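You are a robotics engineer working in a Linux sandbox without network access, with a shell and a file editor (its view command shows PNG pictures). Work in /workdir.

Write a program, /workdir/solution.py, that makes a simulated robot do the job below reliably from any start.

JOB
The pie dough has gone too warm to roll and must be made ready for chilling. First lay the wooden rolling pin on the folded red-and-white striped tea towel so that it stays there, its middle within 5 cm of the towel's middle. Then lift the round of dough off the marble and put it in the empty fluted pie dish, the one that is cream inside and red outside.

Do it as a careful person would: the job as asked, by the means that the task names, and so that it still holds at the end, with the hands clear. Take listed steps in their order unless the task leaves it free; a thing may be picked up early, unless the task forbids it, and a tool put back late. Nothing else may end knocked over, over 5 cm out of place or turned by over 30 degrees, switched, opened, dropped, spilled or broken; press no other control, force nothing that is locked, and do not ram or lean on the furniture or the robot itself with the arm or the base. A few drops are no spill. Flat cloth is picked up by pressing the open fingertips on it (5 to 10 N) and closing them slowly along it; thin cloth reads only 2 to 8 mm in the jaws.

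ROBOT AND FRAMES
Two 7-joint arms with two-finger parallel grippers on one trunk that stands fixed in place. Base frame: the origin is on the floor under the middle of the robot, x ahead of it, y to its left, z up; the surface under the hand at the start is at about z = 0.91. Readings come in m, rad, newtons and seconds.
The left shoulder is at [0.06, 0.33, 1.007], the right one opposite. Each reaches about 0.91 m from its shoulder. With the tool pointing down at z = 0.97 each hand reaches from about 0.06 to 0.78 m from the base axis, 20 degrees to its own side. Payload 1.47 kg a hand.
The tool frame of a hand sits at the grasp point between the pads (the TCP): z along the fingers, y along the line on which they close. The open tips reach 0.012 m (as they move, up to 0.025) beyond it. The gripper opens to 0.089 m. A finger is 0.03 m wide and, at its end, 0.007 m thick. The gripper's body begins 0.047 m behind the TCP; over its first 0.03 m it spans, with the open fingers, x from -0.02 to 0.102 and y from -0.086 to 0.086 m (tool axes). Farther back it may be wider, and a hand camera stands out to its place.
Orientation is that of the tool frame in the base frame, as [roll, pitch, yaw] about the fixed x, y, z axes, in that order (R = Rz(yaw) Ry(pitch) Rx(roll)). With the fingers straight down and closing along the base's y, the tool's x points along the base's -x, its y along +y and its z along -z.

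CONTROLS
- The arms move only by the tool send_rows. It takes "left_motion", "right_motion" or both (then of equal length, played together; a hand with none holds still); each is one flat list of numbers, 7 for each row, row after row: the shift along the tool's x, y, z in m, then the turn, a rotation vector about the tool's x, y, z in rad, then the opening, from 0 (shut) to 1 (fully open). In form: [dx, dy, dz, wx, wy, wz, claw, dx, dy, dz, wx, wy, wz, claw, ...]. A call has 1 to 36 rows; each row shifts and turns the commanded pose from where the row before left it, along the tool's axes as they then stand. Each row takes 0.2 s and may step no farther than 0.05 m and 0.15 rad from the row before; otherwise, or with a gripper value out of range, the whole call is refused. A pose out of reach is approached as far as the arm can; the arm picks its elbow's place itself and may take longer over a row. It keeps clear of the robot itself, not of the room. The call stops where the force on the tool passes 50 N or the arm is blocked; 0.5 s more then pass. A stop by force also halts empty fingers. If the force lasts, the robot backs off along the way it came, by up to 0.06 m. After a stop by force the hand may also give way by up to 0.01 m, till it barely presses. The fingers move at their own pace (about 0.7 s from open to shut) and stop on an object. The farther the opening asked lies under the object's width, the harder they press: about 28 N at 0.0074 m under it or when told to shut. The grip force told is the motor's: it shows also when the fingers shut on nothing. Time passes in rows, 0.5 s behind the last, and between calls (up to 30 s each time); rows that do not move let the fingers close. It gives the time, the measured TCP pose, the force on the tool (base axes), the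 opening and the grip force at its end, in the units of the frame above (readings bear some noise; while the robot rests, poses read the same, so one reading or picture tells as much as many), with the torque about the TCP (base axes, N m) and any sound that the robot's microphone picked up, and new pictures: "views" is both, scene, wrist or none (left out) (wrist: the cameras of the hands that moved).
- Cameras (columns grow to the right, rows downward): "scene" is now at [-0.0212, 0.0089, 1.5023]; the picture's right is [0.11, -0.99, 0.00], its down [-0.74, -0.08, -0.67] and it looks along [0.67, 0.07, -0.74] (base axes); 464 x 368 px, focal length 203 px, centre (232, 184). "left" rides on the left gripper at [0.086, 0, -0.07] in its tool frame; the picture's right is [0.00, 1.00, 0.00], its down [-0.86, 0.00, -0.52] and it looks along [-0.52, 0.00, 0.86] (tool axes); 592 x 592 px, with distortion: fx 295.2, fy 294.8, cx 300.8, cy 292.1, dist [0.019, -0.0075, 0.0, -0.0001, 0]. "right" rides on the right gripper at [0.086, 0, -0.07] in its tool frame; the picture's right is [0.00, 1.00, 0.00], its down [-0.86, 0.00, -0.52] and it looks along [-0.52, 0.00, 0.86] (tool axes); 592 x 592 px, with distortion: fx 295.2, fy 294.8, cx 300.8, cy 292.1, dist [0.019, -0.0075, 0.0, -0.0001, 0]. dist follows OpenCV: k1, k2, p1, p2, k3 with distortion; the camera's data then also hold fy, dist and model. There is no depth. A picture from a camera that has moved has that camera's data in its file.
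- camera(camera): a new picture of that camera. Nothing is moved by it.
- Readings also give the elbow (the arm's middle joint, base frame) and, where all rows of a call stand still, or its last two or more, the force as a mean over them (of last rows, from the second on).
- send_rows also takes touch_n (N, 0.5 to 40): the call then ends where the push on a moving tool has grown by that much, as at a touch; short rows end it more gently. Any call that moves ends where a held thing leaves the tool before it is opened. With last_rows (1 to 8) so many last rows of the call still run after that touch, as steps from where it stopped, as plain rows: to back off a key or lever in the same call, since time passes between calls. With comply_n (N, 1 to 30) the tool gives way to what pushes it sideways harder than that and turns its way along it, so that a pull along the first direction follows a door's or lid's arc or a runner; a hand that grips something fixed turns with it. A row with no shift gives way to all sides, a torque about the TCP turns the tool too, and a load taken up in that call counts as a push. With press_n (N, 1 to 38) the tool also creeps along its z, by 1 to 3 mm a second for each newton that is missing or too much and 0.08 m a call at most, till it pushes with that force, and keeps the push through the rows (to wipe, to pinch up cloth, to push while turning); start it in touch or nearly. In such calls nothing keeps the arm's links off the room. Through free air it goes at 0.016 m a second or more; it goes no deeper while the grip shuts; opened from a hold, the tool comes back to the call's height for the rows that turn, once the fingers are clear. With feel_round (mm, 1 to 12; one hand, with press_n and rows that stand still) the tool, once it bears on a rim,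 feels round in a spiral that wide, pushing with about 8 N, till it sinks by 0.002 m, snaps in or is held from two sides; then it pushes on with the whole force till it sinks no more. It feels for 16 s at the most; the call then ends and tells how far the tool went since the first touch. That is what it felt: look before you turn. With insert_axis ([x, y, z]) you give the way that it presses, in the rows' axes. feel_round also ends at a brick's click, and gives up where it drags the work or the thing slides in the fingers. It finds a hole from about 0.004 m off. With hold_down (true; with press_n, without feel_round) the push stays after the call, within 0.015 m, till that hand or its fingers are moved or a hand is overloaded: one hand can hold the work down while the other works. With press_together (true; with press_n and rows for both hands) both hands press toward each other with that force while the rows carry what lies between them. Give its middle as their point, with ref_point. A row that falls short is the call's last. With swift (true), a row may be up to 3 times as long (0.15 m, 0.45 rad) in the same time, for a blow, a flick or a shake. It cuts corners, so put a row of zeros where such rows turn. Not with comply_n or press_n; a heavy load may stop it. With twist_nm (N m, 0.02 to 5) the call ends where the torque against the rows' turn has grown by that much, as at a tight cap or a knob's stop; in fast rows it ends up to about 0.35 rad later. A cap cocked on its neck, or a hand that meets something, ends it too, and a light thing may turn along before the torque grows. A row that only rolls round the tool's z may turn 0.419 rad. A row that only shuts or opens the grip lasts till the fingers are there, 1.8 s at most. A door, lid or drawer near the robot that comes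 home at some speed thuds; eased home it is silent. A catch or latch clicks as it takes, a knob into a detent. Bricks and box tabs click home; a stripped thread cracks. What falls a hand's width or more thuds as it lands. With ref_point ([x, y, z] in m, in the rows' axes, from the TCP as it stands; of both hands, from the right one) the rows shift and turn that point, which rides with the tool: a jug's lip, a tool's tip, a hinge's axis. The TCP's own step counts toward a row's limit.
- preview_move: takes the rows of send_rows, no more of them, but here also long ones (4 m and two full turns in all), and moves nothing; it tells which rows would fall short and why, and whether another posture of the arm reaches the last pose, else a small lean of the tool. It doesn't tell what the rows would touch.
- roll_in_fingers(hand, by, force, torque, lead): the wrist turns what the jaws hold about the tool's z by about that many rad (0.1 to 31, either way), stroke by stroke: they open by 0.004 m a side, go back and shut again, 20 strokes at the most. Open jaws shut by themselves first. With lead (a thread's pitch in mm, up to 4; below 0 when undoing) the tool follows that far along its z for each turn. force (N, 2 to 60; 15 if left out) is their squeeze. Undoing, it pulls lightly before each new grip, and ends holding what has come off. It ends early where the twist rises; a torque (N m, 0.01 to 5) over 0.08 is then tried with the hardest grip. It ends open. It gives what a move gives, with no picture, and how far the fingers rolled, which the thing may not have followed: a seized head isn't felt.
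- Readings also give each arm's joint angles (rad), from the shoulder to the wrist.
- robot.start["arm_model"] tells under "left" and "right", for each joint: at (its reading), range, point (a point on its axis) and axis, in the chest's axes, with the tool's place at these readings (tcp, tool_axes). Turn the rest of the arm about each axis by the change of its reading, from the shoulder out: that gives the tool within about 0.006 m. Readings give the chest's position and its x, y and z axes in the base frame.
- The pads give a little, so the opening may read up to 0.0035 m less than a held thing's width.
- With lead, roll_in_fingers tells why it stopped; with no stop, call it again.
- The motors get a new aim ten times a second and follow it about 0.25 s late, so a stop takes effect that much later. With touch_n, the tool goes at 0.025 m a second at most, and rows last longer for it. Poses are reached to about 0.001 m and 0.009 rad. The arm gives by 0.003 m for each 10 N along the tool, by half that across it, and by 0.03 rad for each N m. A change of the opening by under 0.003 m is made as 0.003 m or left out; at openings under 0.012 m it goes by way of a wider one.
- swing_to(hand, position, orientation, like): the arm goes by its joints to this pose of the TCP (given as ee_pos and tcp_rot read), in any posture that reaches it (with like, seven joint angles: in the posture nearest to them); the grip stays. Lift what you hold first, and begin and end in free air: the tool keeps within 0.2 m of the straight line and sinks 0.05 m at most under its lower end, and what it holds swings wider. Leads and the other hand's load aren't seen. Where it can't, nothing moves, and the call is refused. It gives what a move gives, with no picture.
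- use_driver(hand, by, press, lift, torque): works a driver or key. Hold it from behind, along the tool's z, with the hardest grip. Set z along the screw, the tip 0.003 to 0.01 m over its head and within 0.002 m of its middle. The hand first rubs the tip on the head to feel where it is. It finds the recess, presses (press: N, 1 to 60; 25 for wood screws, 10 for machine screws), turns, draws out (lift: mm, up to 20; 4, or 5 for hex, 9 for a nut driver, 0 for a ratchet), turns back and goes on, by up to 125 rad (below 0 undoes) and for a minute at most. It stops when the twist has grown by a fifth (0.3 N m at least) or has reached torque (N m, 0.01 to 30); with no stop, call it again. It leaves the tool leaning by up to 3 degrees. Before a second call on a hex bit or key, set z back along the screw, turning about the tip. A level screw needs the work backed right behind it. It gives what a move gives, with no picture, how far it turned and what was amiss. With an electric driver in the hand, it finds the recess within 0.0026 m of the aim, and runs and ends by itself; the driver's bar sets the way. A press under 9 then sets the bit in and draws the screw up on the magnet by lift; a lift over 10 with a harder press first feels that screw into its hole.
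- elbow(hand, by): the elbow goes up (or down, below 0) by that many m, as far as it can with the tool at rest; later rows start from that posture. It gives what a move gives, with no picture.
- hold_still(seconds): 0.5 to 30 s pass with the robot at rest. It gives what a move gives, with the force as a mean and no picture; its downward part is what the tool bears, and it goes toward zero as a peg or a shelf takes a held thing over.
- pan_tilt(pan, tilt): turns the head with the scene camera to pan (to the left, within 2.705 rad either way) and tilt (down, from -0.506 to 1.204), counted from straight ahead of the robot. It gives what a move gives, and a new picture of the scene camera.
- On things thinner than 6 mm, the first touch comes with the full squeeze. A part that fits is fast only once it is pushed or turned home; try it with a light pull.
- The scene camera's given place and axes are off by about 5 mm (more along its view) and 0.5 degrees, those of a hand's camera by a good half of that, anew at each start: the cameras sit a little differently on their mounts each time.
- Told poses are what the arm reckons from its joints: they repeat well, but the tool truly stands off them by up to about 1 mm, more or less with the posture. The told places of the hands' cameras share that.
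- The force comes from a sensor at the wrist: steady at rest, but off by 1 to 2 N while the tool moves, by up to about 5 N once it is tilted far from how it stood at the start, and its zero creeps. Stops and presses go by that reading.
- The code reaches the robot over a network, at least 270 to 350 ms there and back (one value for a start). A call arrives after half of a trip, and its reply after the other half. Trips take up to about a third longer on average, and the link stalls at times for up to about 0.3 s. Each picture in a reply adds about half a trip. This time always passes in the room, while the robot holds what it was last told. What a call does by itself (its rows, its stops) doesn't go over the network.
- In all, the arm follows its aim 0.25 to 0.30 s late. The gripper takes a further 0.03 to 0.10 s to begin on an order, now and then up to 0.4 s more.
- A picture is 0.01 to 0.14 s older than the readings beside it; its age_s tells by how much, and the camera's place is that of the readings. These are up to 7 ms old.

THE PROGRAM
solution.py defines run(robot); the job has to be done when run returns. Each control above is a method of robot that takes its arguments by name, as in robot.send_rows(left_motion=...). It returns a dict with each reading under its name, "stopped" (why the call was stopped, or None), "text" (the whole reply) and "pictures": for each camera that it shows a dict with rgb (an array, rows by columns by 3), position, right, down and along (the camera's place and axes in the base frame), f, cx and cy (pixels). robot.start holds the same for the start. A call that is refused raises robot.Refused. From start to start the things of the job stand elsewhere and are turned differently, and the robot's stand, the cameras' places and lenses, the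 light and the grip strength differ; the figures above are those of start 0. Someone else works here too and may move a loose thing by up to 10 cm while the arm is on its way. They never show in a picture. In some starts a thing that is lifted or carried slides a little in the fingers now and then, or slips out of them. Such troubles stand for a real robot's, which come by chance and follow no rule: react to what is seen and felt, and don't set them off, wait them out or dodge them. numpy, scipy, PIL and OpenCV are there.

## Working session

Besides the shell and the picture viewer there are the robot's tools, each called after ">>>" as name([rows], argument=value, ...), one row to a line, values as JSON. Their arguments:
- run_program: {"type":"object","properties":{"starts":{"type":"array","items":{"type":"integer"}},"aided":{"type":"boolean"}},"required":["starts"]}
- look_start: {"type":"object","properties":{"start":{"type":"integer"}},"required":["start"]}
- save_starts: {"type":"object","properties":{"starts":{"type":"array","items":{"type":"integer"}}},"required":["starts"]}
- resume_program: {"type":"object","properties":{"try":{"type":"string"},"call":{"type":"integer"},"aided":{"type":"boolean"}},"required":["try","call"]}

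Start 0 reads:
time: 0.0
left_ee_pos: [0.2918, 0.1317, 1.2691]
left_tcp_rot: [3.142, 0.002, 3.14]
left_ft_force: [0.0, 0.0, 0.0]
left_moment: [0.0, 0.0, 0.0]
left_gripper_width: 0.0888
left_grasp_force: 0.0
left_joint angles: [0.824, -0.342, -0.075, 1.475, -0.028, 2.007, -2.402]
left_elbow: [0.0302, 0.3689, 1.301]
right_ee_pos: [0.327, -0.3299, 1.2291]
right_tcp_rot: [3.141, 0.0, -3.142]
right_ft_force: [0.0, 0.0, 0.0]
right_moment: [0.0, 0.0, 0.0]
right_gripper_width: 0.0888
right_grasp_force: 0.1
right_joint angles: [-1.093, -0.714, 0.508, 1.728, 0.365, 2.035, 2.618]
right_elbow: [0.01, -0.1789, 1.2579]
chest position: [0.0001, -0.0003, 1.007]
chest axes: [[1.0, 0.0, 0.0], [0.0, 1.0, 0.0], [0.0, 0.0, 1.0]]
head pan, tilt: [0.11, 0.836]
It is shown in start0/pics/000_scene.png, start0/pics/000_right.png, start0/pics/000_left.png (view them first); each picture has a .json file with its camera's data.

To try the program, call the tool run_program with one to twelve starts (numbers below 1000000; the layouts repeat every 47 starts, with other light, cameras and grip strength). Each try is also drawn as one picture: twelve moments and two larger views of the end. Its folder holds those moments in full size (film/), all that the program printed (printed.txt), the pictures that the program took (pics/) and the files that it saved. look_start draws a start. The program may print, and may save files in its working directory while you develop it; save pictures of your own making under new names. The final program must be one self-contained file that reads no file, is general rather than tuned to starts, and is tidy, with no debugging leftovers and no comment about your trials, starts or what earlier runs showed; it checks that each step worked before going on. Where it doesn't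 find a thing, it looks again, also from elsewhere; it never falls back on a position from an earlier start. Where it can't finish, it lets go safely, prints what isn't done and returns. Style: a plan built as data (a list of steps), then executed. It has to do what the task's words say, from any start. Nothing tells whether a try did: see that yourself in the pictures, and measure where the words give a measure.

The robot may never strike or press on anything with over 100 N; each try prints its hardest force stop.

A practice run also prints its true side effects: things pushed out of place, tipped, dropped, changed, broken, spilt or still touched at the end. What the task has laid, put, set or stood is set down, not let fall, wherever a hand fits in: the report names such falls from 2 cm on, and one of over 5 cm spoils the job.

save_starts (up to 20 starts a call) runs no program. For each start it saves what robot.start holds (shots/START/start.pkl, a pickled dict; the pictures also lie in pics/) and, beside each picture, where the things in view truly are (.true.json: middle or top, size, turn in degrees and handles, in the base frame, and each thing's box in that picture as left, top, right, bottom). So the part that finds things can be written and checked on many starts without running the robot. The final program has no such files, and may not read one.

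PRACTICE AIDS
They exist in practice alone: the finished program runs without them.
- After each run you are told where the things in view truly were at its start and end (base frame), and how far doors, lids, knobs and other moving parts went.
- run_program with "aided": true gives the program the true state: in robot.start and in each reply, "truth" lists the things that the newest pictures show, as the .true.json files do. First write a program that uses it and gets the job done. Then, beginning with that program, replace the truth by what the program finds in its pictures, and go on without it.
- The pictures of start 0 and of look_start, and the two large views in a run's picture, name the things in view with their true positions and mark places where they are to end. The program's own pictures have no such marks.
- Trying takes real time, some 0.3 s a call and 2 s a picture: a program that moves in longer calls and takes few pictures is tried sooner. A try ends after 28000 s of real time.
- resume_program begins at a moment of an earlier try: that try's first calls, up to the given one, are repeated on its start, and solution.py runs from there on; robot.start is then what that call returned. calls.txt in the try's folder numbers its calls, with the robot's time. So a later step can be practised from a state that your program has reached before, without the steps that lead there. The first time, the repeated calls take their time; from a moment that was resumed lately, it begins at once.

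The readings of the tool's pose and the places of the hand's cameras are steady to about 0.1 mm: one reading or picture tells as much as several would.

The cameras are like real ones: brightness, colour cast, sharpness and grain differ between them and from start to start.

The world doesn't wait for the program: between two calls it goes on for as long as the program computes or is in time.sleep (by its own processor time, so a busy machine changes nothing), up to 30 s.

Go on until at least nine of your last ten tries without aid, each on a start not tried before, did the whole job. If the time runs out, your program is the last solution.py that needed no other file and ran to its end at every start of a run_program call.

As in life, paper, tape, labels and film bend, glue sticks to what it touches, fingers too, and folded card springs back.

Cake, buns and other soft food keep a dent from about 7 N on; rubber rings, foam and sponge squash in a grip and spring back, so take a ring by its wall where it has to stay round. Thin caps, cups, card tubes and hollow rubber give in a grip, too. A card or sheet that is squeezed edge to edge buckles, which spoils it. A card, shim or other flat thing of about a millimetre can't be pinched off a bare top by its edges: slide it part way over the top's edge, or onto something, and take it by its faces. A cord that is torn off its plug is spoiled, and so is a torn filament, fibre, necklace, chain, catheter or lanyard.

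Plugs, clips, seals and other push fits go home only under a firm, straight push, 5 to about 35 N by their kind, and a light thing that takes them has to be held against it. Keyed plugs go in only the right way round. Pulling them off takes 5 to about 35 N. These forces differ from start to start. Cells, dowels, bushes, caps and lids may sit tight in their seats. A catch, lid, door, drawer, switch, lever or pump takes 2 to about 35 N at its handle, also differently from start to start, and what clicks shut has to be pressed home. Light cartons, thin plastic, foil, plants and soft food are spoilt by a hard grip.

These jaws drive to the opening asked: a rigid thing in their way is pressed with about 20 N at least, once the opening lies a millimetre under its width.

```bash
cd /workdir && ls -laR . | head -50 && cat start0/pics/*.json && nproc && python3 -c "import cv2, scipy, numpy, sys; print(cv2.__version__, scipy.__version__, numpy.__version__, sys.version)"; pip list 2>/dev/null
```

```text
.:
total 16
drwxr-xr-x  4 agent agent 4096 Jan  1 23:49 .
drwxr-xr-x 22 root  root  4096 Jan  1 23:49 ..
drwxr-xr-x  2 agent agent 4096 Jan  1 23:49 pics
drwxr-xr-x  3 agent agent 4096 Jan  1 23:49 start0

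./pics:
total 8
drwxr-xr-x 2 agent agent 4096 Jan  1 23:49 .
drwxr-xr-x 4 agent agent 4096 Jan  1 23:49 ..

./start0:
total 12
drwxr-xr-x 3 agent agent 4096 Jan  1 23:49 .
drwxr-xr-x 4 agent agent 4096 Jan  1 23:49 ..
drwxr-xr-x 2 agent agent 4096 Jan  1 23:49 pics

./start0/pics:
total 1120
drwxr-xr-x 2 agent agent   4096 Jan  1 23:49 .
drwxr-xr-x 3 agent agent   4096 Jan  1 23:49 ..
-rw-r--r-- 1 agent agent    271 Jan  1  1970 000_left.json
-rw-r--r-- 1 agent agent 381612 Jan  1  1970 000_left.png
-rw-r--r-- 1 agent agent    272 Jan  1  1970 000_right.json
-rw-r--r-- 1 agent agent 455462 Jan  1  1970 000_right.png
-rw-r--r-- 1 agent agent    198 Jan  1  1970 000_scene.json
-rw-r--r-- 1 agent agent 282153 Jan  1  1970 000_scene.png
{"position": [0.2057, 0.132, 1.3392], "right": [-0.0004, 1.0, -0.0021], "down": [0.8557, 0.0014, 0.5175], "along": [0.5175, -0.0016, -0.8557], "f": 295.2, "cx": 300.8, "cy": 292.1, "fy": 294.8, "dist": [0.019, -0.0075, 0.0, -0.0001, 0], "model": "radial", "age_s": 0.017}{"position": [0.2408, -0.3303, 1.2988], "right": [-0.0008, 1.0, -0.0004], "down": [0.8565, 0.0009, 0.5162], "along": [0.5162, 0.0001, -0.8564], "f": 295.2, "cx": 300.8, "cy": 292.1, "fy": 294.8, "dist": [0.019, -0.0075, 0.0, -0.0001, 0], "model": "radial", "age_s": 0.052}{"position": [-0.0212, 0.0089, 1.5023], "right": [0.1094, -0.994, 0.0], "down": [-0.7374, -0.0812, -0.6705], "along": [0.6665, 0.0734, -0.7419], "f": 202.7, "cx": 232.0, "cy": 184.0, "age_s": 0.029}2
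4.12.0 1.16.1 2.3.5 3.13.15 (main, Aug  5 2026, 12:25:43) [GCC 15.3.0]
```

View /workdir/start0/pics/000_scene.png

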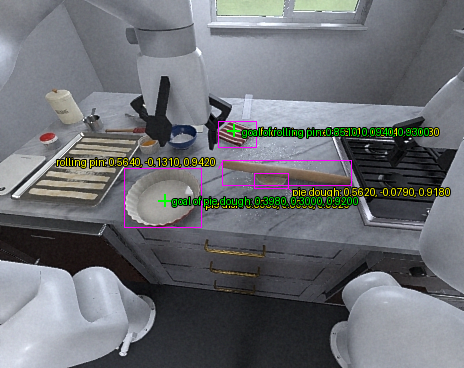

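View /workdir/start0/pics/000_right.png

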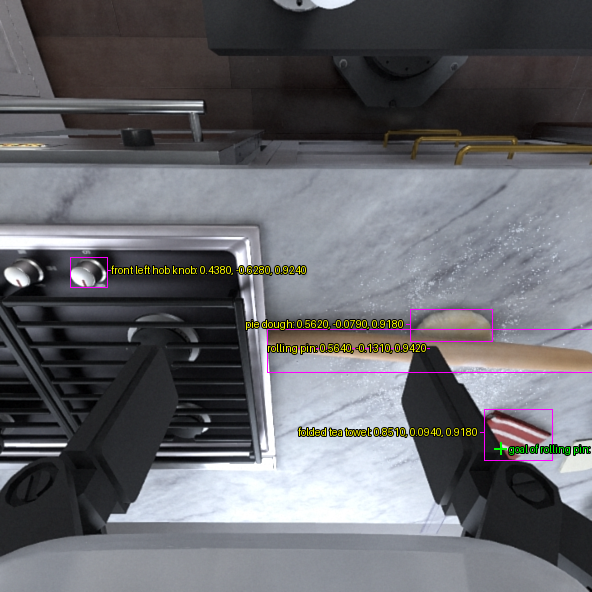

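View /workdir/start0/pics/000_left.png

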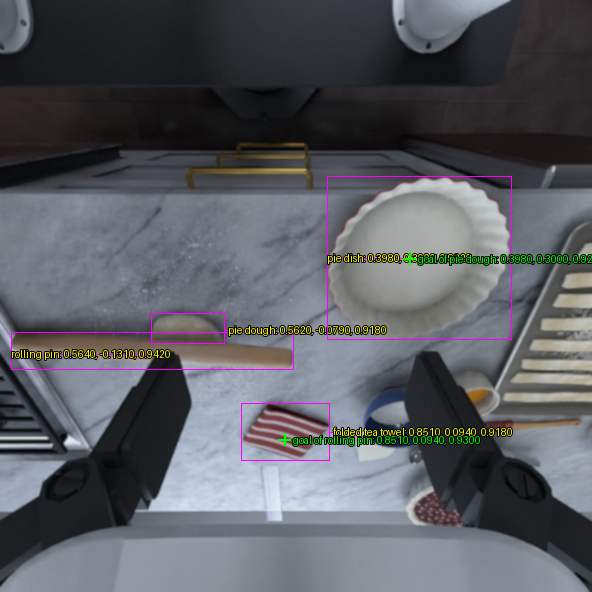

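>>> save_starts(starts=[0,1,2,3,4,5,6,7,8,9,10,11,12,13,14,15,16,17,18,19])

```text
shots/0: start.pkl, pics/000_scene.true.json, pics/000_right.true.json, pics/000_left.true.json
shots/1: start.pkl, pics/000_scene.true.json, pics/000_right.true.json, pics/000_left.true.json
shots/2: start.pkl, pics/000_scene.true.json, pics/000_right.true.json, pics/000_left.true.json
shots/3: start.pkl, pics/000_scene.true.json, pics/000_right.true.json, pics/000_left.true.json
shots/4: start.pkl, pics/000_scene.true.json, pics/000_right.true.json, pics/000_left.true.json
shots/5: start.pkl, pics/000_scene.true.json, pics/000_right.true.json, pics/000_left.true.json
shots/6: start.pkl, pics/000_scene.true.json, pics/000_right.true.json, pics/000_left.true.json
shots/7: start.pkl, pics/000_scene.true.json, pics/000_right.true.json, pics/000_left.true.json
shots/8: start.pkl, pics/000_scene.true.json, pics/000_right.true.json, pics/000_left.true.json
start 9: the simulator could not run this start; take another
shots/10: start.pkl, pics/000_scene.true.json, pics/000_right.true.json, pics/000_left.true.json
shots/11: start.pkl, pics/000_scene.true.json, pics/000_right.true.json, pics/000_left.true.json
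shots/12: start.pkl, pics/000_scene.true.json, pics/000_right.true.json, pics/000_left.true.json
shots/13: start.pkl, pics/000_scene.true.json, pics/000_right.true.json, pics/000_left.true.json
shots/14: start.pkl, pics/000_scene.true.json, pics/000_right.true.json, pics/000_left.true.json
shots/15: start.pkl, pics/000_scene.true.json, pics/000_right.true.json, pics/000_left.true.json
shots/16: start.pkl, pics/000_scene.true.json, pics/000_right.true.json, pics/000_left.true.json
shots/17: start.pkl, pics/000_scene.true.json, pics/000_right.true.json, pics/000_left.true.json
shots/18: start.pkl, pics/000_scene.true.json, pics/000_right.true.json, pics/000_left.true.json
shots/19: start.pkl, pics/000_scene.true.json, pics/000_right.true.json, pics/000_left.true.json
```

```bash
cd /workdir && ls shots shots/0 shots/0/pics && cat shots/0/pics/000_scene.true.json && echo && python3 -c "
import pickle
s=pickle.load(open('shots/0/start.pkl','rb'))
for k,v in s.items():
    if k=='pictures':
        for c,p in v.items():
            print(c,{kk:(vv.shape if hasattr(vv,'shape') and kk=='rgb' else vv) for kk,vv in p.items()})
    else: print(k,':',v)
"
```

```text
shots:
0
1
10
11
12
13
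14
15
16
17
18
19
2
3
4
5
6
7
8

shots/0:
pics
start.pkl

shots/0/pics:
000_left.json
000_left.png
000_left.true.json
000_right.json
000_right.png
000_right.true.json
000_scene.json
000_scene.png
000_scene.true.json
{"time_s": 0.0, "things": [{"name": "rolling pin", "centre": [0.564, -0.131, 0.942], "size": [0.5, 0.041, 0.041], "yaw": -91.0, "tilt": 4, "foot_top_z": [0.905, 0.979], "box": [222, 160, 351, 185]}, {"name": "folded tea towel", "centre": [0.851, 0.094, 0.918], "size": [0.158, 0.164, 0.017], "yaw": -27.0, "tilt": 0, "foot_top_z": [0.909, 0.927], "box": [218, 121, 256, 147]}, {"name": "pie dough", "centre": [0.562, -0.079, 0.918], "corners": [[0.613, -0.112, 0.918], [0.589, -0.017, 0.915], [0.52, -0.035, 0.918], [0.525, -0.129, 0.915]], "top_z": 0.927, "box": [254, 173, 288, 188]}, {"name": "pie dish", "centre": [0.398, 0.3, 0.932], "size": [0.252, 0.254, 0.045], "yaw": -95.0, "tilt": 0, "foot_top_z": [0.91, 0.955], "box": [124, 168, 201, 227]}, {"name": "front left hob knob", "centre": [0.438, -0.628, 0.924], "handles": [[0.438, -0.628, 0.929]], "moves": "turns", "axis": [0.0, 0.0, 1.0], "pivot": [0.438, -0.628, 0.912], "now": 0.0, "shut_open": [0.0, 180.0]}]}
stopped : None
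text : time: 0.0
left_ee_pos: [0.2918, 0.1317, 1.2691]
left_tcp_rot: [3.142, 0.002, 3.14]
left_ft_force: [0.0, 0.0, 0.0]
left_moment: [0.0, 0.0, 0.0]
left_gripper_width: 0.0888
left_grasp_force: 0.0
left_joint angles: [0.824, -0.342, -0.075, 1.475, -0.028, 2.007, -2.402]
left_elbow: [0.0302, 0.3689, 1.301]
right_ee_pos: [0.327, -0.3299, 1.2291]
right_tcp_rot: [3.141, 0.0, -3.142]
right_ft_force: [0.0, 0.0, 0.0]
right_moment: [0.0, 0.0, 0.0]
right_gripper_width: 0.0888
right_grasp_force: 0.1
right_joint angles: [-1.093, -0.714, 0.508, 1.728, 0.365, 2.035, 2.618]
right_elbow: [0.01, -0.1789, 1.2579]
chest position: [0.0001, -0.0003, 1.007]
chest axes: [[1.0, 0.0, 0.0], [0.0, 1.0, 0.0], [0.0, 0.0, 1.0]]
head pan, tilt: [0.11, 0.836]
time : 0.0
left_ee_pos : [0.2918, 0.1317, 1.2691]
left_tcp_rot : [3.142, 0.002, 3.14]
left_ft_force : [0.0, 0.0, 0.0]
left_moment : [0.0, 0.0, 0.0]
left_gripper_width : 0.0888
left_grasp_force : 0.0
left_joint angles : [0.824, -0.342, -0.075, 1.475, -0.028, 2.007, -2.402]
left_elbow : [0.0302, 0.3689, 1.301]
right_ee_pos : [0.327, -0.3299, 1.2291]
right_tcp_rot : [3.141, 0.0, -3.142]
right_ft_force : [0.0, 0.0, 0.0]
right_moment : [0.0, 0.0, 0.0]
right_gripper_width : 0.0888
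right_grasp_force : 0.1
right_joint angles : [-1.093, -0.714, 0.508, 1.728, 0.365, 2.035, 2.618]
right_elbow : [0.01, -0.1789, 1.2579]
chest position : [0.0001, -0.0003, 1.007]
chest axes : [[1.0, 0.0, 0.0], [0.0, 1.0, 0.0], [0.0, 0.0, 1.0]]
head pan, tilt : [0.11, 0.836]
scene {'position': array([-0.0212,  0.0089,  1.5023]), 'right': array([ 0.1094, -0.994 ,  0.    ]), 'down': array([-0.7374, -0.0812, -0.6705]), 'along': array([ 0.6665,  0.0734, -0.7419]), 'f': 202.7, 'cx': 232.0, 'cy': 184.0, 'age_s': 0.029, 'rgb': (368, 464, 3)}
right {'position': array([ 0.2408, -0.3303,  1.2988]), 'right': array([-8.e-04,  1.e+00, -4.e-04]), 'down': array([0.8565, 0.0009, 0.5162]), 'along': array([ 5.162e-01,  1.000e-04, -8.564e-01]), 'f': 295.2, 'cx': 300.8, 'cy': 292.1, 'fy': 294.8, 'dist': array([ 0.019 , -0.0075,  0.    , -0.0001,  0.    ]), 'model': 'radial', 'age_s': 0.052, 'rgb': (592, 592, 3)}
left {'position': array([0.2057, 0.132 , 1.3392]), 'right': array([-4.0e-04,  1.0e+00, -2.1e-03]), 'down': array([0.8557, 0.0014, 0.5175]), 'along': array([ 0.5175, -0.0016, -0.8557]), 'f': 295.2, 'cx': 300.8, 'cy': 292.1, 'fy': 294.8, 'dist': array([ 0.019 , -0.0075,  0.    , -0.0001,  0.    ]), 'model': 'radial', 'age_s': 0.017, 'rgb': (592, 592, 3)}
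arm_model : {'left': {'at': [0.8231, -0.34226, -0.0747, 1.47428, -0.0281, 2.00748, -2.40175], 'range': [[-3.05433, 3.05433], [-2.02458, 2.05949], [-3.05433, 3.05433], [-0.05236, 3.15905], [-3.05433, 3.05433], [-1.65806, 3.10669], [-3.05433, 3.05433]], 'point': [[0.06, 0.33, 0.0], [0.06, 0.33, 0.0], [-0.0069, 0.4021, 0.276], [0.0295, 0.3686, 0.2936], [0.2356, 0.183, 0.5089], [0.2356, 0.183, 0.5089], [0.2918, 0.1316, 0.412]], 'axis': [[0.0, 0.0, -1.0], [0.7333, 0.6799, 0.0], [0.2282, -0.2461, -0.942], [0.6834, 0.7296, -0.0251], [-0.6682, 0.6114, -0.4239], [0.6749, 0.7379, 0.0004], [-0.0011, 0.0005, 1.0]], 'slides': [False, False, False, False, False, False, False], 'tcp': [0.292, 0.1316, 0.2622], 'tool_axes': [[-1.0, 0.0009, -0.0011], [0.0009, 1.0, -0.0005], [0.0011, -0.0005, -1.0]]}, 'right': {'at': [-1.09205, -0.71419, 0.50859, 1.72857, 0.36512, 2.03436, 2.61764], 'range': [[-3.05433, 3.05433], [-2.02458, 2.05949], [-3.05433, 3.05433], [-0.05236, 3.15905], [-3.05433, 3.05433], [-1.65806, 3.10669], [-3.05433, 3.05433]], 'point': [[0.06, -0.33, 0.0], [0.06, -0.33, 0.0], [-0.0284, -0.1596, 0.2214], [0.0102, -0.1786, 0.2514], [0.2614, -0.2921, 0.4691], [0.2614, -0.2921, 0.4691], [0.3271, -0.33, 0.372]], 'axis': [[0.0, 0.0, 1.0], [0.8876, 0.4606, 0.0], [-0.3017, 0.5814, 0.7556], [0.6058, 0.7289, -0.319], [0.7745, -0.4483, 0.4464], [0.5008, 0.8656, 0.0005], [-0.0004, 0.0008, -1.0]], 'slides': [False, False, False, False, False, False, False], 'tcp': [0.327, -0.3299, 0.2222], 'tool_axes': [[-1.0, 0.0006, 0.0004], [0.0006, 1.0, 0.0008], [-0.0004, 0.0008, -1.0]]}}
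```

>>> save_starts(starts=[20,21,22,23,24,25,26,27,28,29])

```text
shots/20: start.pkl, pics/000_scene.true.json, pics/000_right.true.json, pics/000_left.true.json
shots/21: start.pkl, pics/000_scene.true.json, pics/000_right.true.json, pics/000_left.true.json
shots/22: start.pkl, pics/000_scene.true.json, pics/000_right.true.json, pics/000_left.true.json
shots/23: start.pkl, pics/000_scene.true.json, pics/000_right.true.json, pics/000_left.true.json
shots/24: start.pkl, pics/000_scene.true.json, pics/000_right.true.json, pics/000_left.true.json
shots/25: start.pkl, pics/000_scene.true.json, pics/000_right.true.json, pics/000_left.true.json
shots/26: start.pkl, pics/000_scene.true.json, pics/000_right.true.json, pics/000_left.true.json
shots/27: start.pkl, pics/000_scene.true.json, pics/000_right.true.json, pics/000_left.true.json
shots/28: start.pkl, pics/000_scene.true.json, pics/000_right.true.json, pics/000_left.true.json
shots/29: start.pkl, pics/000_scene.true.json, pics/000_right.true.json, pics/000_left.true.json
```

```bash
cd /workdir && mkdir -p dev && cat > dev/summ.py <<'E'
import json,glob,os,pickle,numpy as np
for d in sorted(glob.glob('shots/*'),key=lambda p:int(p.split('/')[1])):
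    T={}
    for c in ('scene','left','right'):
        for t in json.load(open(f'{d}/pics/000_{c}.true.json'))['things']:
            T.setdefault(t['name'],t)
    s=pickle.load(open(d+'/start.pkl','rb'))
    o=d.split('/')[1].rjust(3)
    for n in ('rolling pin','folded tea towel','pie dough','pie dish'):
        t=T.get(n)
        if t is None: o+=' | none';continue
        o+=f" | {t['centre']} y{t.get('yaw')} t{t.get('tilt')} {t.get('size')} {t.get('top_z','')}"
    print(o)
    print('      ',s['left_ee_pos'],s['right_ee_pos'],s['head pan, tilt'],s['chest position'],[k for k in T if k not in ('rolling pin','folded tea towel','pie dough','pie dish')])
E
python3 dev/summ.py
```

```text
  0 | [0.564, -0.131, 0.942] y-91.0 t4 [0.5, 0.041, 0.041]  | [0.851, 0.094, 0.918] y-27.0 t0 [0.158, 0.164, 0.017]  | [0.562, -0.079, 0.918] yNone tNone None 0.927 | [0.398, 0.3, 0.932] y-95.0 t0 [0.252, 0.254, 0.045] 
       [0.2918, 0.1317, 1.2691] [0.327, -0.3299, 1.2291] [0.11, 0.836] [0.0001, -0.0003, 1.007] ['front left hob knob']
  1 | [0.614, -0.331, 0.942] y-92.0 t4 [0.5, 0.041, 0.041]  | [0.935, -0.269, 0.918] y28.0 t0 [0.158, 0.164, 0.017]  | [0.612, -0.279, 0.918] yNone tNone None 0.927 | [0.536, 0.102, 0.932] y172.0 t0 [0.252, 0.254, 0.045] 
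       [0.3912, 0.0173, 1.2761] [0.2837, -0.2696, 1.2445] [-0.204, 0.759] [-0.0, 0.0001, 1.007] []
  2 | [0.664, -0.181, 0.942] y-91.0 t4 [0.5, 0.041, 0.041]  | [0.884, -0.092, 0.918] y-62.0 t0 [0.158, 0.164, 0.017]  | [0.662, -0.129, 0.918] yNone tNone None 0.927 | [0.548, 0.251, 0.932] y175.0 t0 [0.252, 0.254, 0.045] 
       [0.377, 0.1077, 1.2267] [0.2993, -0.1131, 1.2573] [-0.052, 0.778] [-0.0002, -0.0, 1.007] []
  3 | [0.614, -0.131, 0.942] y-92.0 t4 [0.5, 0.041, 0.041]  | [0.804, -0.198, 0.918] y151.0 t0 [0.158, 0.164, 0.017]  | [0.612, -0.079, 0.918] yNone tNone None 0.927 | [0.545, 0.313, 0.932] y-92.0 t0 [0.252, 0.254, 0.045] 
       [0.369, 0.1312, 1.2378] [0.362, -0.15, 1.1954] [0.086, 0.691] [-0.0, -0.0001, 1.0069] []
  4 | [0.614, -0.181, 0.942] y-92.0 t4 [0.5, 0.041, 0.041]  | [0.855, -0.3, 0.918] y-117.0 t0 [0.158, 0.164, 0.017]  | [0.612, -0.129, 0.918] yNone tNone None 0.927 | [0.529, 0.252, 0.932] y-90.0 t0 [0.252, 0.254, 0.045] 
       [0.3113, 0.0763, 1.2701] [0.3444, -0.1867, 1.2127] [0.005, 0.892] [-0.0001, 0.0001, 1.0072] []
  5 | [0.564, -0.281, 0.942] y-92.0 t4 [0.5, 0.041, 0.041]  | [0.9, -0.272, 0.918] y76.0 t0 [0.158, 0.164, 0.017]  | [0.562, -0.229, 0.918] yNone tNone None 0.927 | [0.458, 0.137, 0.932] y173.0 t0 [0.252, 0.254, 0.045] 
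       [0.32, 0.0189, 1.2124] [0.3314, -0.2083, 1.2571] [-0.134, 0.723] [-0.0001, -0.0, 1.007] []
  6 | [0.614, -0.131, 0.942] y-92.0 t4 [0.5, 0.041, 0.041]  | [0.872, -0.036, 0.918] y145.0 t0 [0.158, 0.164, 0.017]  | [0.612, -0.079, 0.918] yNone tNone None 0.927 | [0.525, 0.298, 0.932] y-163.0 t0 [0.252, 0.254, 0.045] 
       [0.3022, 0.1076, 1.2574] [0.3654, -0.1405, 1.2402] [0.08, 0.698] [-0.0, -0.0, 1.0071] []
  7 | [0.664, -0.131, 0.942] y-92.0 t4 [0.5, 0.041, 0.041]  | [0.867, -0.08, 0.918] y36.0 t0 [0.158, 0.164, 0.017]  | [0.662, -0.079, 0.918] yNone tNone None 0.927 | [0.519, 0.34, 0.932] y105.0 t0 [0.252, 0.254, 0.045] 
       [0.3645, 0.1432, 1.216] [0.358, -0.5976, 1.1739] [0.105, 0.709] [-0.0, 0.0002, 1.0069] ['front left hob knob', 'back left hob knob', 'oven mode dial', 'back right hob knob', 'front right hob knob']
  8 | [0.614, -0.131, 0.942] y-91.0 t4 [0.5, 0.041, 0.041]  | [0.838, -0.235, 0.918] y-129.0 t0 [0.158, 0.164, 0.017]  | [0.612, -0.079, 0.918] yNone tNone None 0.927 | [0.474, 0.311, 0.932] y178.0 t0 [0.252, 0.254, 0.045] 
       [0.3787, 0.1003, 1.1876] [0.3514, -0.1726, 1.2058] [0.194, 0.712] [0.0001, -0.0001, 1.0072] []
 10 | [0.564, -0.281, 0.942] y-92.0 t4 [0.5, 0.041, 0.041]  | [0.858, -0.232, 0.918] y-6.0 t0 [0.158, 0.164, 0.017]  | [0.562, -0.229, 0.918] yNone tNone None 0.927 | [0.473, 0.209, 0.932] y-11.0 t0 [0.252, 0.254, 0.045] 
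       [0.3795, 0.095, 1.2278] [0.3012, -0.2496, 1.2496] [-0.021, 0.831] [-0.0001, 0.0001, 1.0069] []
 11 | [0.664, -0.081, 0.942] y-91.0 t4 [0.5, 0.041, 0.041]  | [0.889, 0.128, 0.918] y66.0 t0 [0.158, 0.164, 0.017]  | [0.662, -0.029, 0.918] yNone tNone None 0.927 | [0.54, 0.375, 0.932] y64.0 t0 [0.252, 0.254, 0.045] 
       [0.3204, 0.2248, 1.1726] [0.389, -0.5584, 1.1686] [0.195, 0.787] [-0.0001, 0.0001, 1.007] ['front left hob knob', 'back left hob knob', 'back right hob knob', 'oven mode dial', 'front right hob knob', 'hob grate']
 12 | [0.614, -0.181, 0.942] y-92.0 t4 [0.5, 0.041, 0.041]  | [0.848, -0.321, 0.918] y-18.0 t0 [0.158, 0.164, 0.017]  | [0.612, -0.129, 0.918] yNone tNone None 0.927 | [0.471, 0.336, 0.932] y90.0 t0 [0.252, 0.254, 0.045] 
       [0.381, 0.0906, 1.1923] [0.3298, -0.212, 1.2217] [0.133, 0.658] [-0.0001, 0.0001, 1.0071] []
 13 | [0.614, -0.131, 0.942] y-92.0 t4 [0.5, 0.041, 0.041]  | [0.832, -0.025, 0.918] y-27.0 t0 [0.158, 0.164, 0.017]  | [0.612, -0.079, 0.918] yNone tNone None 0.927 | [0.497, 0.328, 0.932] y171.0 t0 [0.252, 0.254, 0.045] 
       [0.3383, 0.1972, 1.2407] [0.3549, -0.1657, 1.1687] [0.192, 0.719] [-0.0002, -0.0001, 1.0069] []
 14 | [0.614, -0.131, 0.942] y-92.0 t4 [0.5, 0.041, 0.041]  | [0.885, 0.063, 0.918] y15.0 t0 [0.158, 0.164, 0.017]  | [0.612, -0.079, 0.918] yNone tNone None 0.927 | [0.53, 0.27, 0.932] y-90.0 t0 [0.252, 0.254, 0.045] 
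       [0.3353, 0.2032, 1.2126] [0.3617, -0.1507, 1.2193] [-0.016, 0.637] [0.0001, -0.0, 1.007] []
 15 | [0.564, -0.131, 0.942] y-92.0 t4 [0.5, 0.041, 0.041]  | [0.819, -0.076, 0.918] y89.0 t0 [0.158, 0.164, 0.017]  | [0.562, -0.079, 0.918] yNone tNone None 0.927 | [0.485, 0.299, 0.932] y-87.0 t0 [0.252, 0.254, 0.045] 
       [0.3429, 0.1891, 1.2002] [0.3665, -0.1382, 1.218] [0.115, 0.7] [0.0001, 0.0001, 1.0068] []
 16 | [0.664, -0.131, 0.942] y-91.0 t4 [0.5, 0.041, 0.041]  | [0.836, 0.021, 0.918] y-10.0 t0 [0.158, 0.164, 0.017]  | [0.662, -0.079, 0.918] yNone tNone None 0.927 | [0.564, 0.377, 0.932] y179.0 t0 [0.252, 0.254, 0.045] 
       [0.3627, 0.1478, 1.2547] [0.3113, -0.0755, 1.2698] [0.101, 0.627] [0.0002, 0.0, 1.0071] []
 17 | [0.614, -0.181, 0.942] y-92.0 t4 [0.5, 0.041, 0.041]  | [0.867, -0.025, 0.918] y122.0 t0 [0.158, 0.164, 0.017]  | [0.612, -0.129, 0.918] yNone tNone None 0.927 | [0.493, 0.282, 0.932] y-78.0 t0 [0.252, 0.254, 0.045] 
       [0.3759, 0.1104, 1.2299] [0.3409, -0.193, 1.2302] [0.094, 0.747] [-0.0001, 0.0001, 1.007] []
 18 | [0.614, -0.131, 0.942] y-92.0 t4 [0.5, 0.041, 0.041]  | [0.886, -0.284, 0.918] y-71.0 t0 [0.158, 0.164, 0.017]  | [0.612, -0.079, 0.918] yNone tNone None 0.927 | [0.512, 0.3, 0.932] y19.0 t0 [0.252, 0.254, 0.045] 
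       [0.3573, 0.1609, 1.1707] [0.3314, -0.2077, 1.1928] [0.161, 0.634] [0.0001, -0.0001, 1.0071] []
 19 | [0.514, -0.231, 0.942] y-92.0 t4 [0.5, 0.041, 0.041]  | [0.75, -0.061, 0.918] y60.0 t0 [0.158, 0.164, 0.017]  | [0.512, -0.179, 0.918] yNone tNone None 0.927 | [0.43, 0.17, 0.932] y-90.0 t0 [0.252, 0.254, 0.045] 
       [0.3728, 0.122, 1.1851] [0.3281, -0.2133, 1.1808] [-0.106, 0.742] [0.0001, -0.0, 1.0069] ['flour bowl']
 20 | [0.614, -0.081, 0.942] y-92.0 t4 [0.5, 0.041, 0.041]  | [0.848, 0.032, 0.918] y-42.0 t0 [0.158, 0.164, 0.017]  | [0.612, -0.029, 0.918] yNone tNone None 0.927 | [0.504, 0.409, 0.932] y-176.0 t0 [0.252, 0.254, 0.045] 
       [0.3464, 0.1828, 1.2331] [0.3051, -0.0966, 1.2703] [0.178, 0.773] [0.0001, -0.0001, 1.007] []
 21 | [0.614, -0.331, 0.942] y-92.0 t4 [0.5, 0.041, 0.041]  | [0.908, -0.196, 0.918] y-13.0 t0 [0.158, 0.164, 0.017]  | [0.612, -0.279, 0.918] yNone tNone None 0.927 | [0.475, 0.153, 0.932] y-97.0 t0 [0.252, 0.254, 0.045] 
       [0.3835, 0.0802, 1.1777] [0.2778, -0.6662, 1.1709] [0.105, 0.696] [0.0001, -0.0001, 1.0071] ['front left hob knob', 'oven mode dial', 'back left hob knob']
 22 | [0.564, -0.281, 0.942] y-92.0 t4 [0.5, 0.041, 0.041]  | [0.892, -0.064, 0.918] y177.0 t0 [0.158, 0.164, 0.017]  | [0.562, -0.229, 0.918] yNone tNone None 0.927 | [0.443, 0.156, 0.932] y-153.0 t0 [0.252, 0.254, 0.045] 
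       [0.3876, 0.0554, 1.2475] [0.3382, -0.1976, 1.2325] [-0.03, 0.867] [-0.0001, 0.0002, 1.0069] []
 23 | [0.664, -0.131, 0.942] y-92.0 t4 [0.5, 0.041, 0.041]  | [0.882, -0.086, 0.918] y96.0 t0 [0.158, 0.164, 0.017]  | [0.662, -0.079, 0.918] yNone tNone None 0.927 | [0.501, 0.287, 0.932] y94.0 t0 [0.252, 0.254, 0.045] 
       [0.3634, 0.1457, 1.2244] [0.3525, -0.1708, 1.2367] [0.133, 0.709] [0.0001, -0.0002, 1.0071] []
 24 | [0.664, -0.181, 0.942] y-92.0 t4 [0.5, 0.041, 0.041]  | [0.931, -0.24, 0.918] y15.0 t0 [0.158, 0.164, 0.017]  | [0.662, -0.129, 0.918] yNone tNone None 0.927 | [0.57, 0.291, 0.932] y103.0 t0 [0.252, 0.254, 0.045] 
       [0.3799, 0.0943, 1.222] [0.3269, -0.6287, 1.2015] [0.079, 0.607] [0.0, -0.0001, 1.0072] ['front left hob knob', 'back left hob knob', 'oven mode dial', 'back right hob knob']
 25 | [0.614, -0.081, 0.942] y-91.0 t4 [0.5, 0.041, 0.041]  | [0.904, -0.199, 0.918] y-63.0 t0 [0.158, 0.164, 0.017]  | [0.612, -0.029, 0.918] yNone tNone None 0.927 | [0.45, 0.353, 0.932] y4.0 t0 [0.252, 0.254, 0.045] 
       [0.3543, 0.1663, 1.2485] [0.4338, -0.3304, 1.2293] [0.124, 0.843] [-0.0001, 0.0001, 1.007] ['front left hob knob']
 26 | [0.514, -0.231, 0.942] y-92.0 t4 [0.5, 0.041, 0.041]  | [0.821, -0.105, 0.918] y-118.0 t0 [0.158, 0.164, 0.017]  | [0.512, -0.179, 0.918] yNone tNone None 0.927 | [0.346, 0.244, 0.932] y175.0 t0 [0.252, 0.254, 0.045] 
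       [0.3839, 0.0776, 1.2027] [0.3309, -0.2095, 1.2252] [0.019, 0.834] [-0.0, -0.0002, 1.0069] ['flour bowl']
 27 | [0.564, -0.081, 0.942] y-92.0 t4 [0.5, 0.041, 0.041]  | [0.822, -0.085, 0.918] y18.0 t0 [0.158, 0.164, 0.017]  | [0.562, -0.029, 0.918] yNone tNone None 0.927 | [0.501, 0.32, 0.932] y-85.0 t0 [0.252, 0.254, 0.045] 
       [0.3675, 0.1349, 1.1719] [0.3771, -0.1058, 1.1976] [0.122, 0.654] [0.0002, -0.0002, 1.0069] []
 28 | [0.614, -0.131, 0.942] y-92.0 t4 [0.5, 0.041, 0.041]  | [0.857, -0.223, 0.918] y-124.0 t0 [0.158, 0.164, 0.017]  | [0.612, -0.079, 0.918] yNone tNone None 0.927 | [0.483, 0.317, 0.932] y-84.0 t0 [0.252, 0.254, 0.045] 
       [0.3572, 0.1586, 1.2553] [0.3622, -0.1486, 1.1887] [0.115, 0.785] [-0.0001, -0.0001, 1.007] []
 29 | [0.614, -0.231, 0.942] y-92.0 t4 [0.5, 0.041, 0.041]  | [0.885, -0.186, 0.918] y-8.0 t0 [0.158, 0.164, 0.017]  | [0.612, -0.179, 0.918] yNone tNone None 0.927 | [0.533, 0.202, 0.932] y-168.0 t0 [0.252, 0.254, 0.045] 
       [0.311, 0.0796, 1.253] [0.3343, -0.2048, 1.2304] [0.0, 0.787] [-0.0, -0.0, 1.007] []
```

```bash
cd /workdir && cat > dev/mont.py <<'E'
import sys,cv2,numpy as np
def mont(files,out,cols=3,scale=1.0,labels=None):
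    ims=[]
    for i,f in enumerate(files):
        im=cv2.imread(f) if isinstance(f,str) else f.copy()
        im=cv2.resize(im,None,fx=scale,fy=scale,interpolation=cv2.INTER_CUBIC if scale>1 else cv2.INTER_AREA)
        l=labels[i] if labels else (f[-28:] if isinstance(f,str) else str(i))
        cv2.putText(im,str(l),(4,14),0,0.45,(0,255,255),1)
        ims.append(im)
    h=max(i.shape[0] for i in ims);w=max(i.shape[1] for i in ims)
    rows=-(-len(ims)//cols)
    M=np.zeros((rows*h,cols*w,3),np.uint8)
    for k,i in enumerate(ims):
        M[k//cols*h:k//cols*h+i.shape[0],k%cols*w:k%cols*w+i.shape[1]]=i
    cv2.imwrite(out,M)
if __name__=='__main__':
    mont(sys.argv[4:],sys.argv[1],int(sys.argv[2]),float(sys.argv[3]))
E
python3 dev/mont.py dev/m1.png 4 1 $(for i in 1 2 3 4 5 7 11 12 19 21 24 26; do echo shots/$i/pics/000_scene.png; done)
python3 dev/mont.py dev/m2.png 3 1 $(for i in 1 2 12 ; do echo shots/$i/pics/000_left.png; done) $(for i in 1 2 12 ; do echo shots/$i/pics/000_right.png; done)
```

```text
(no output)
```

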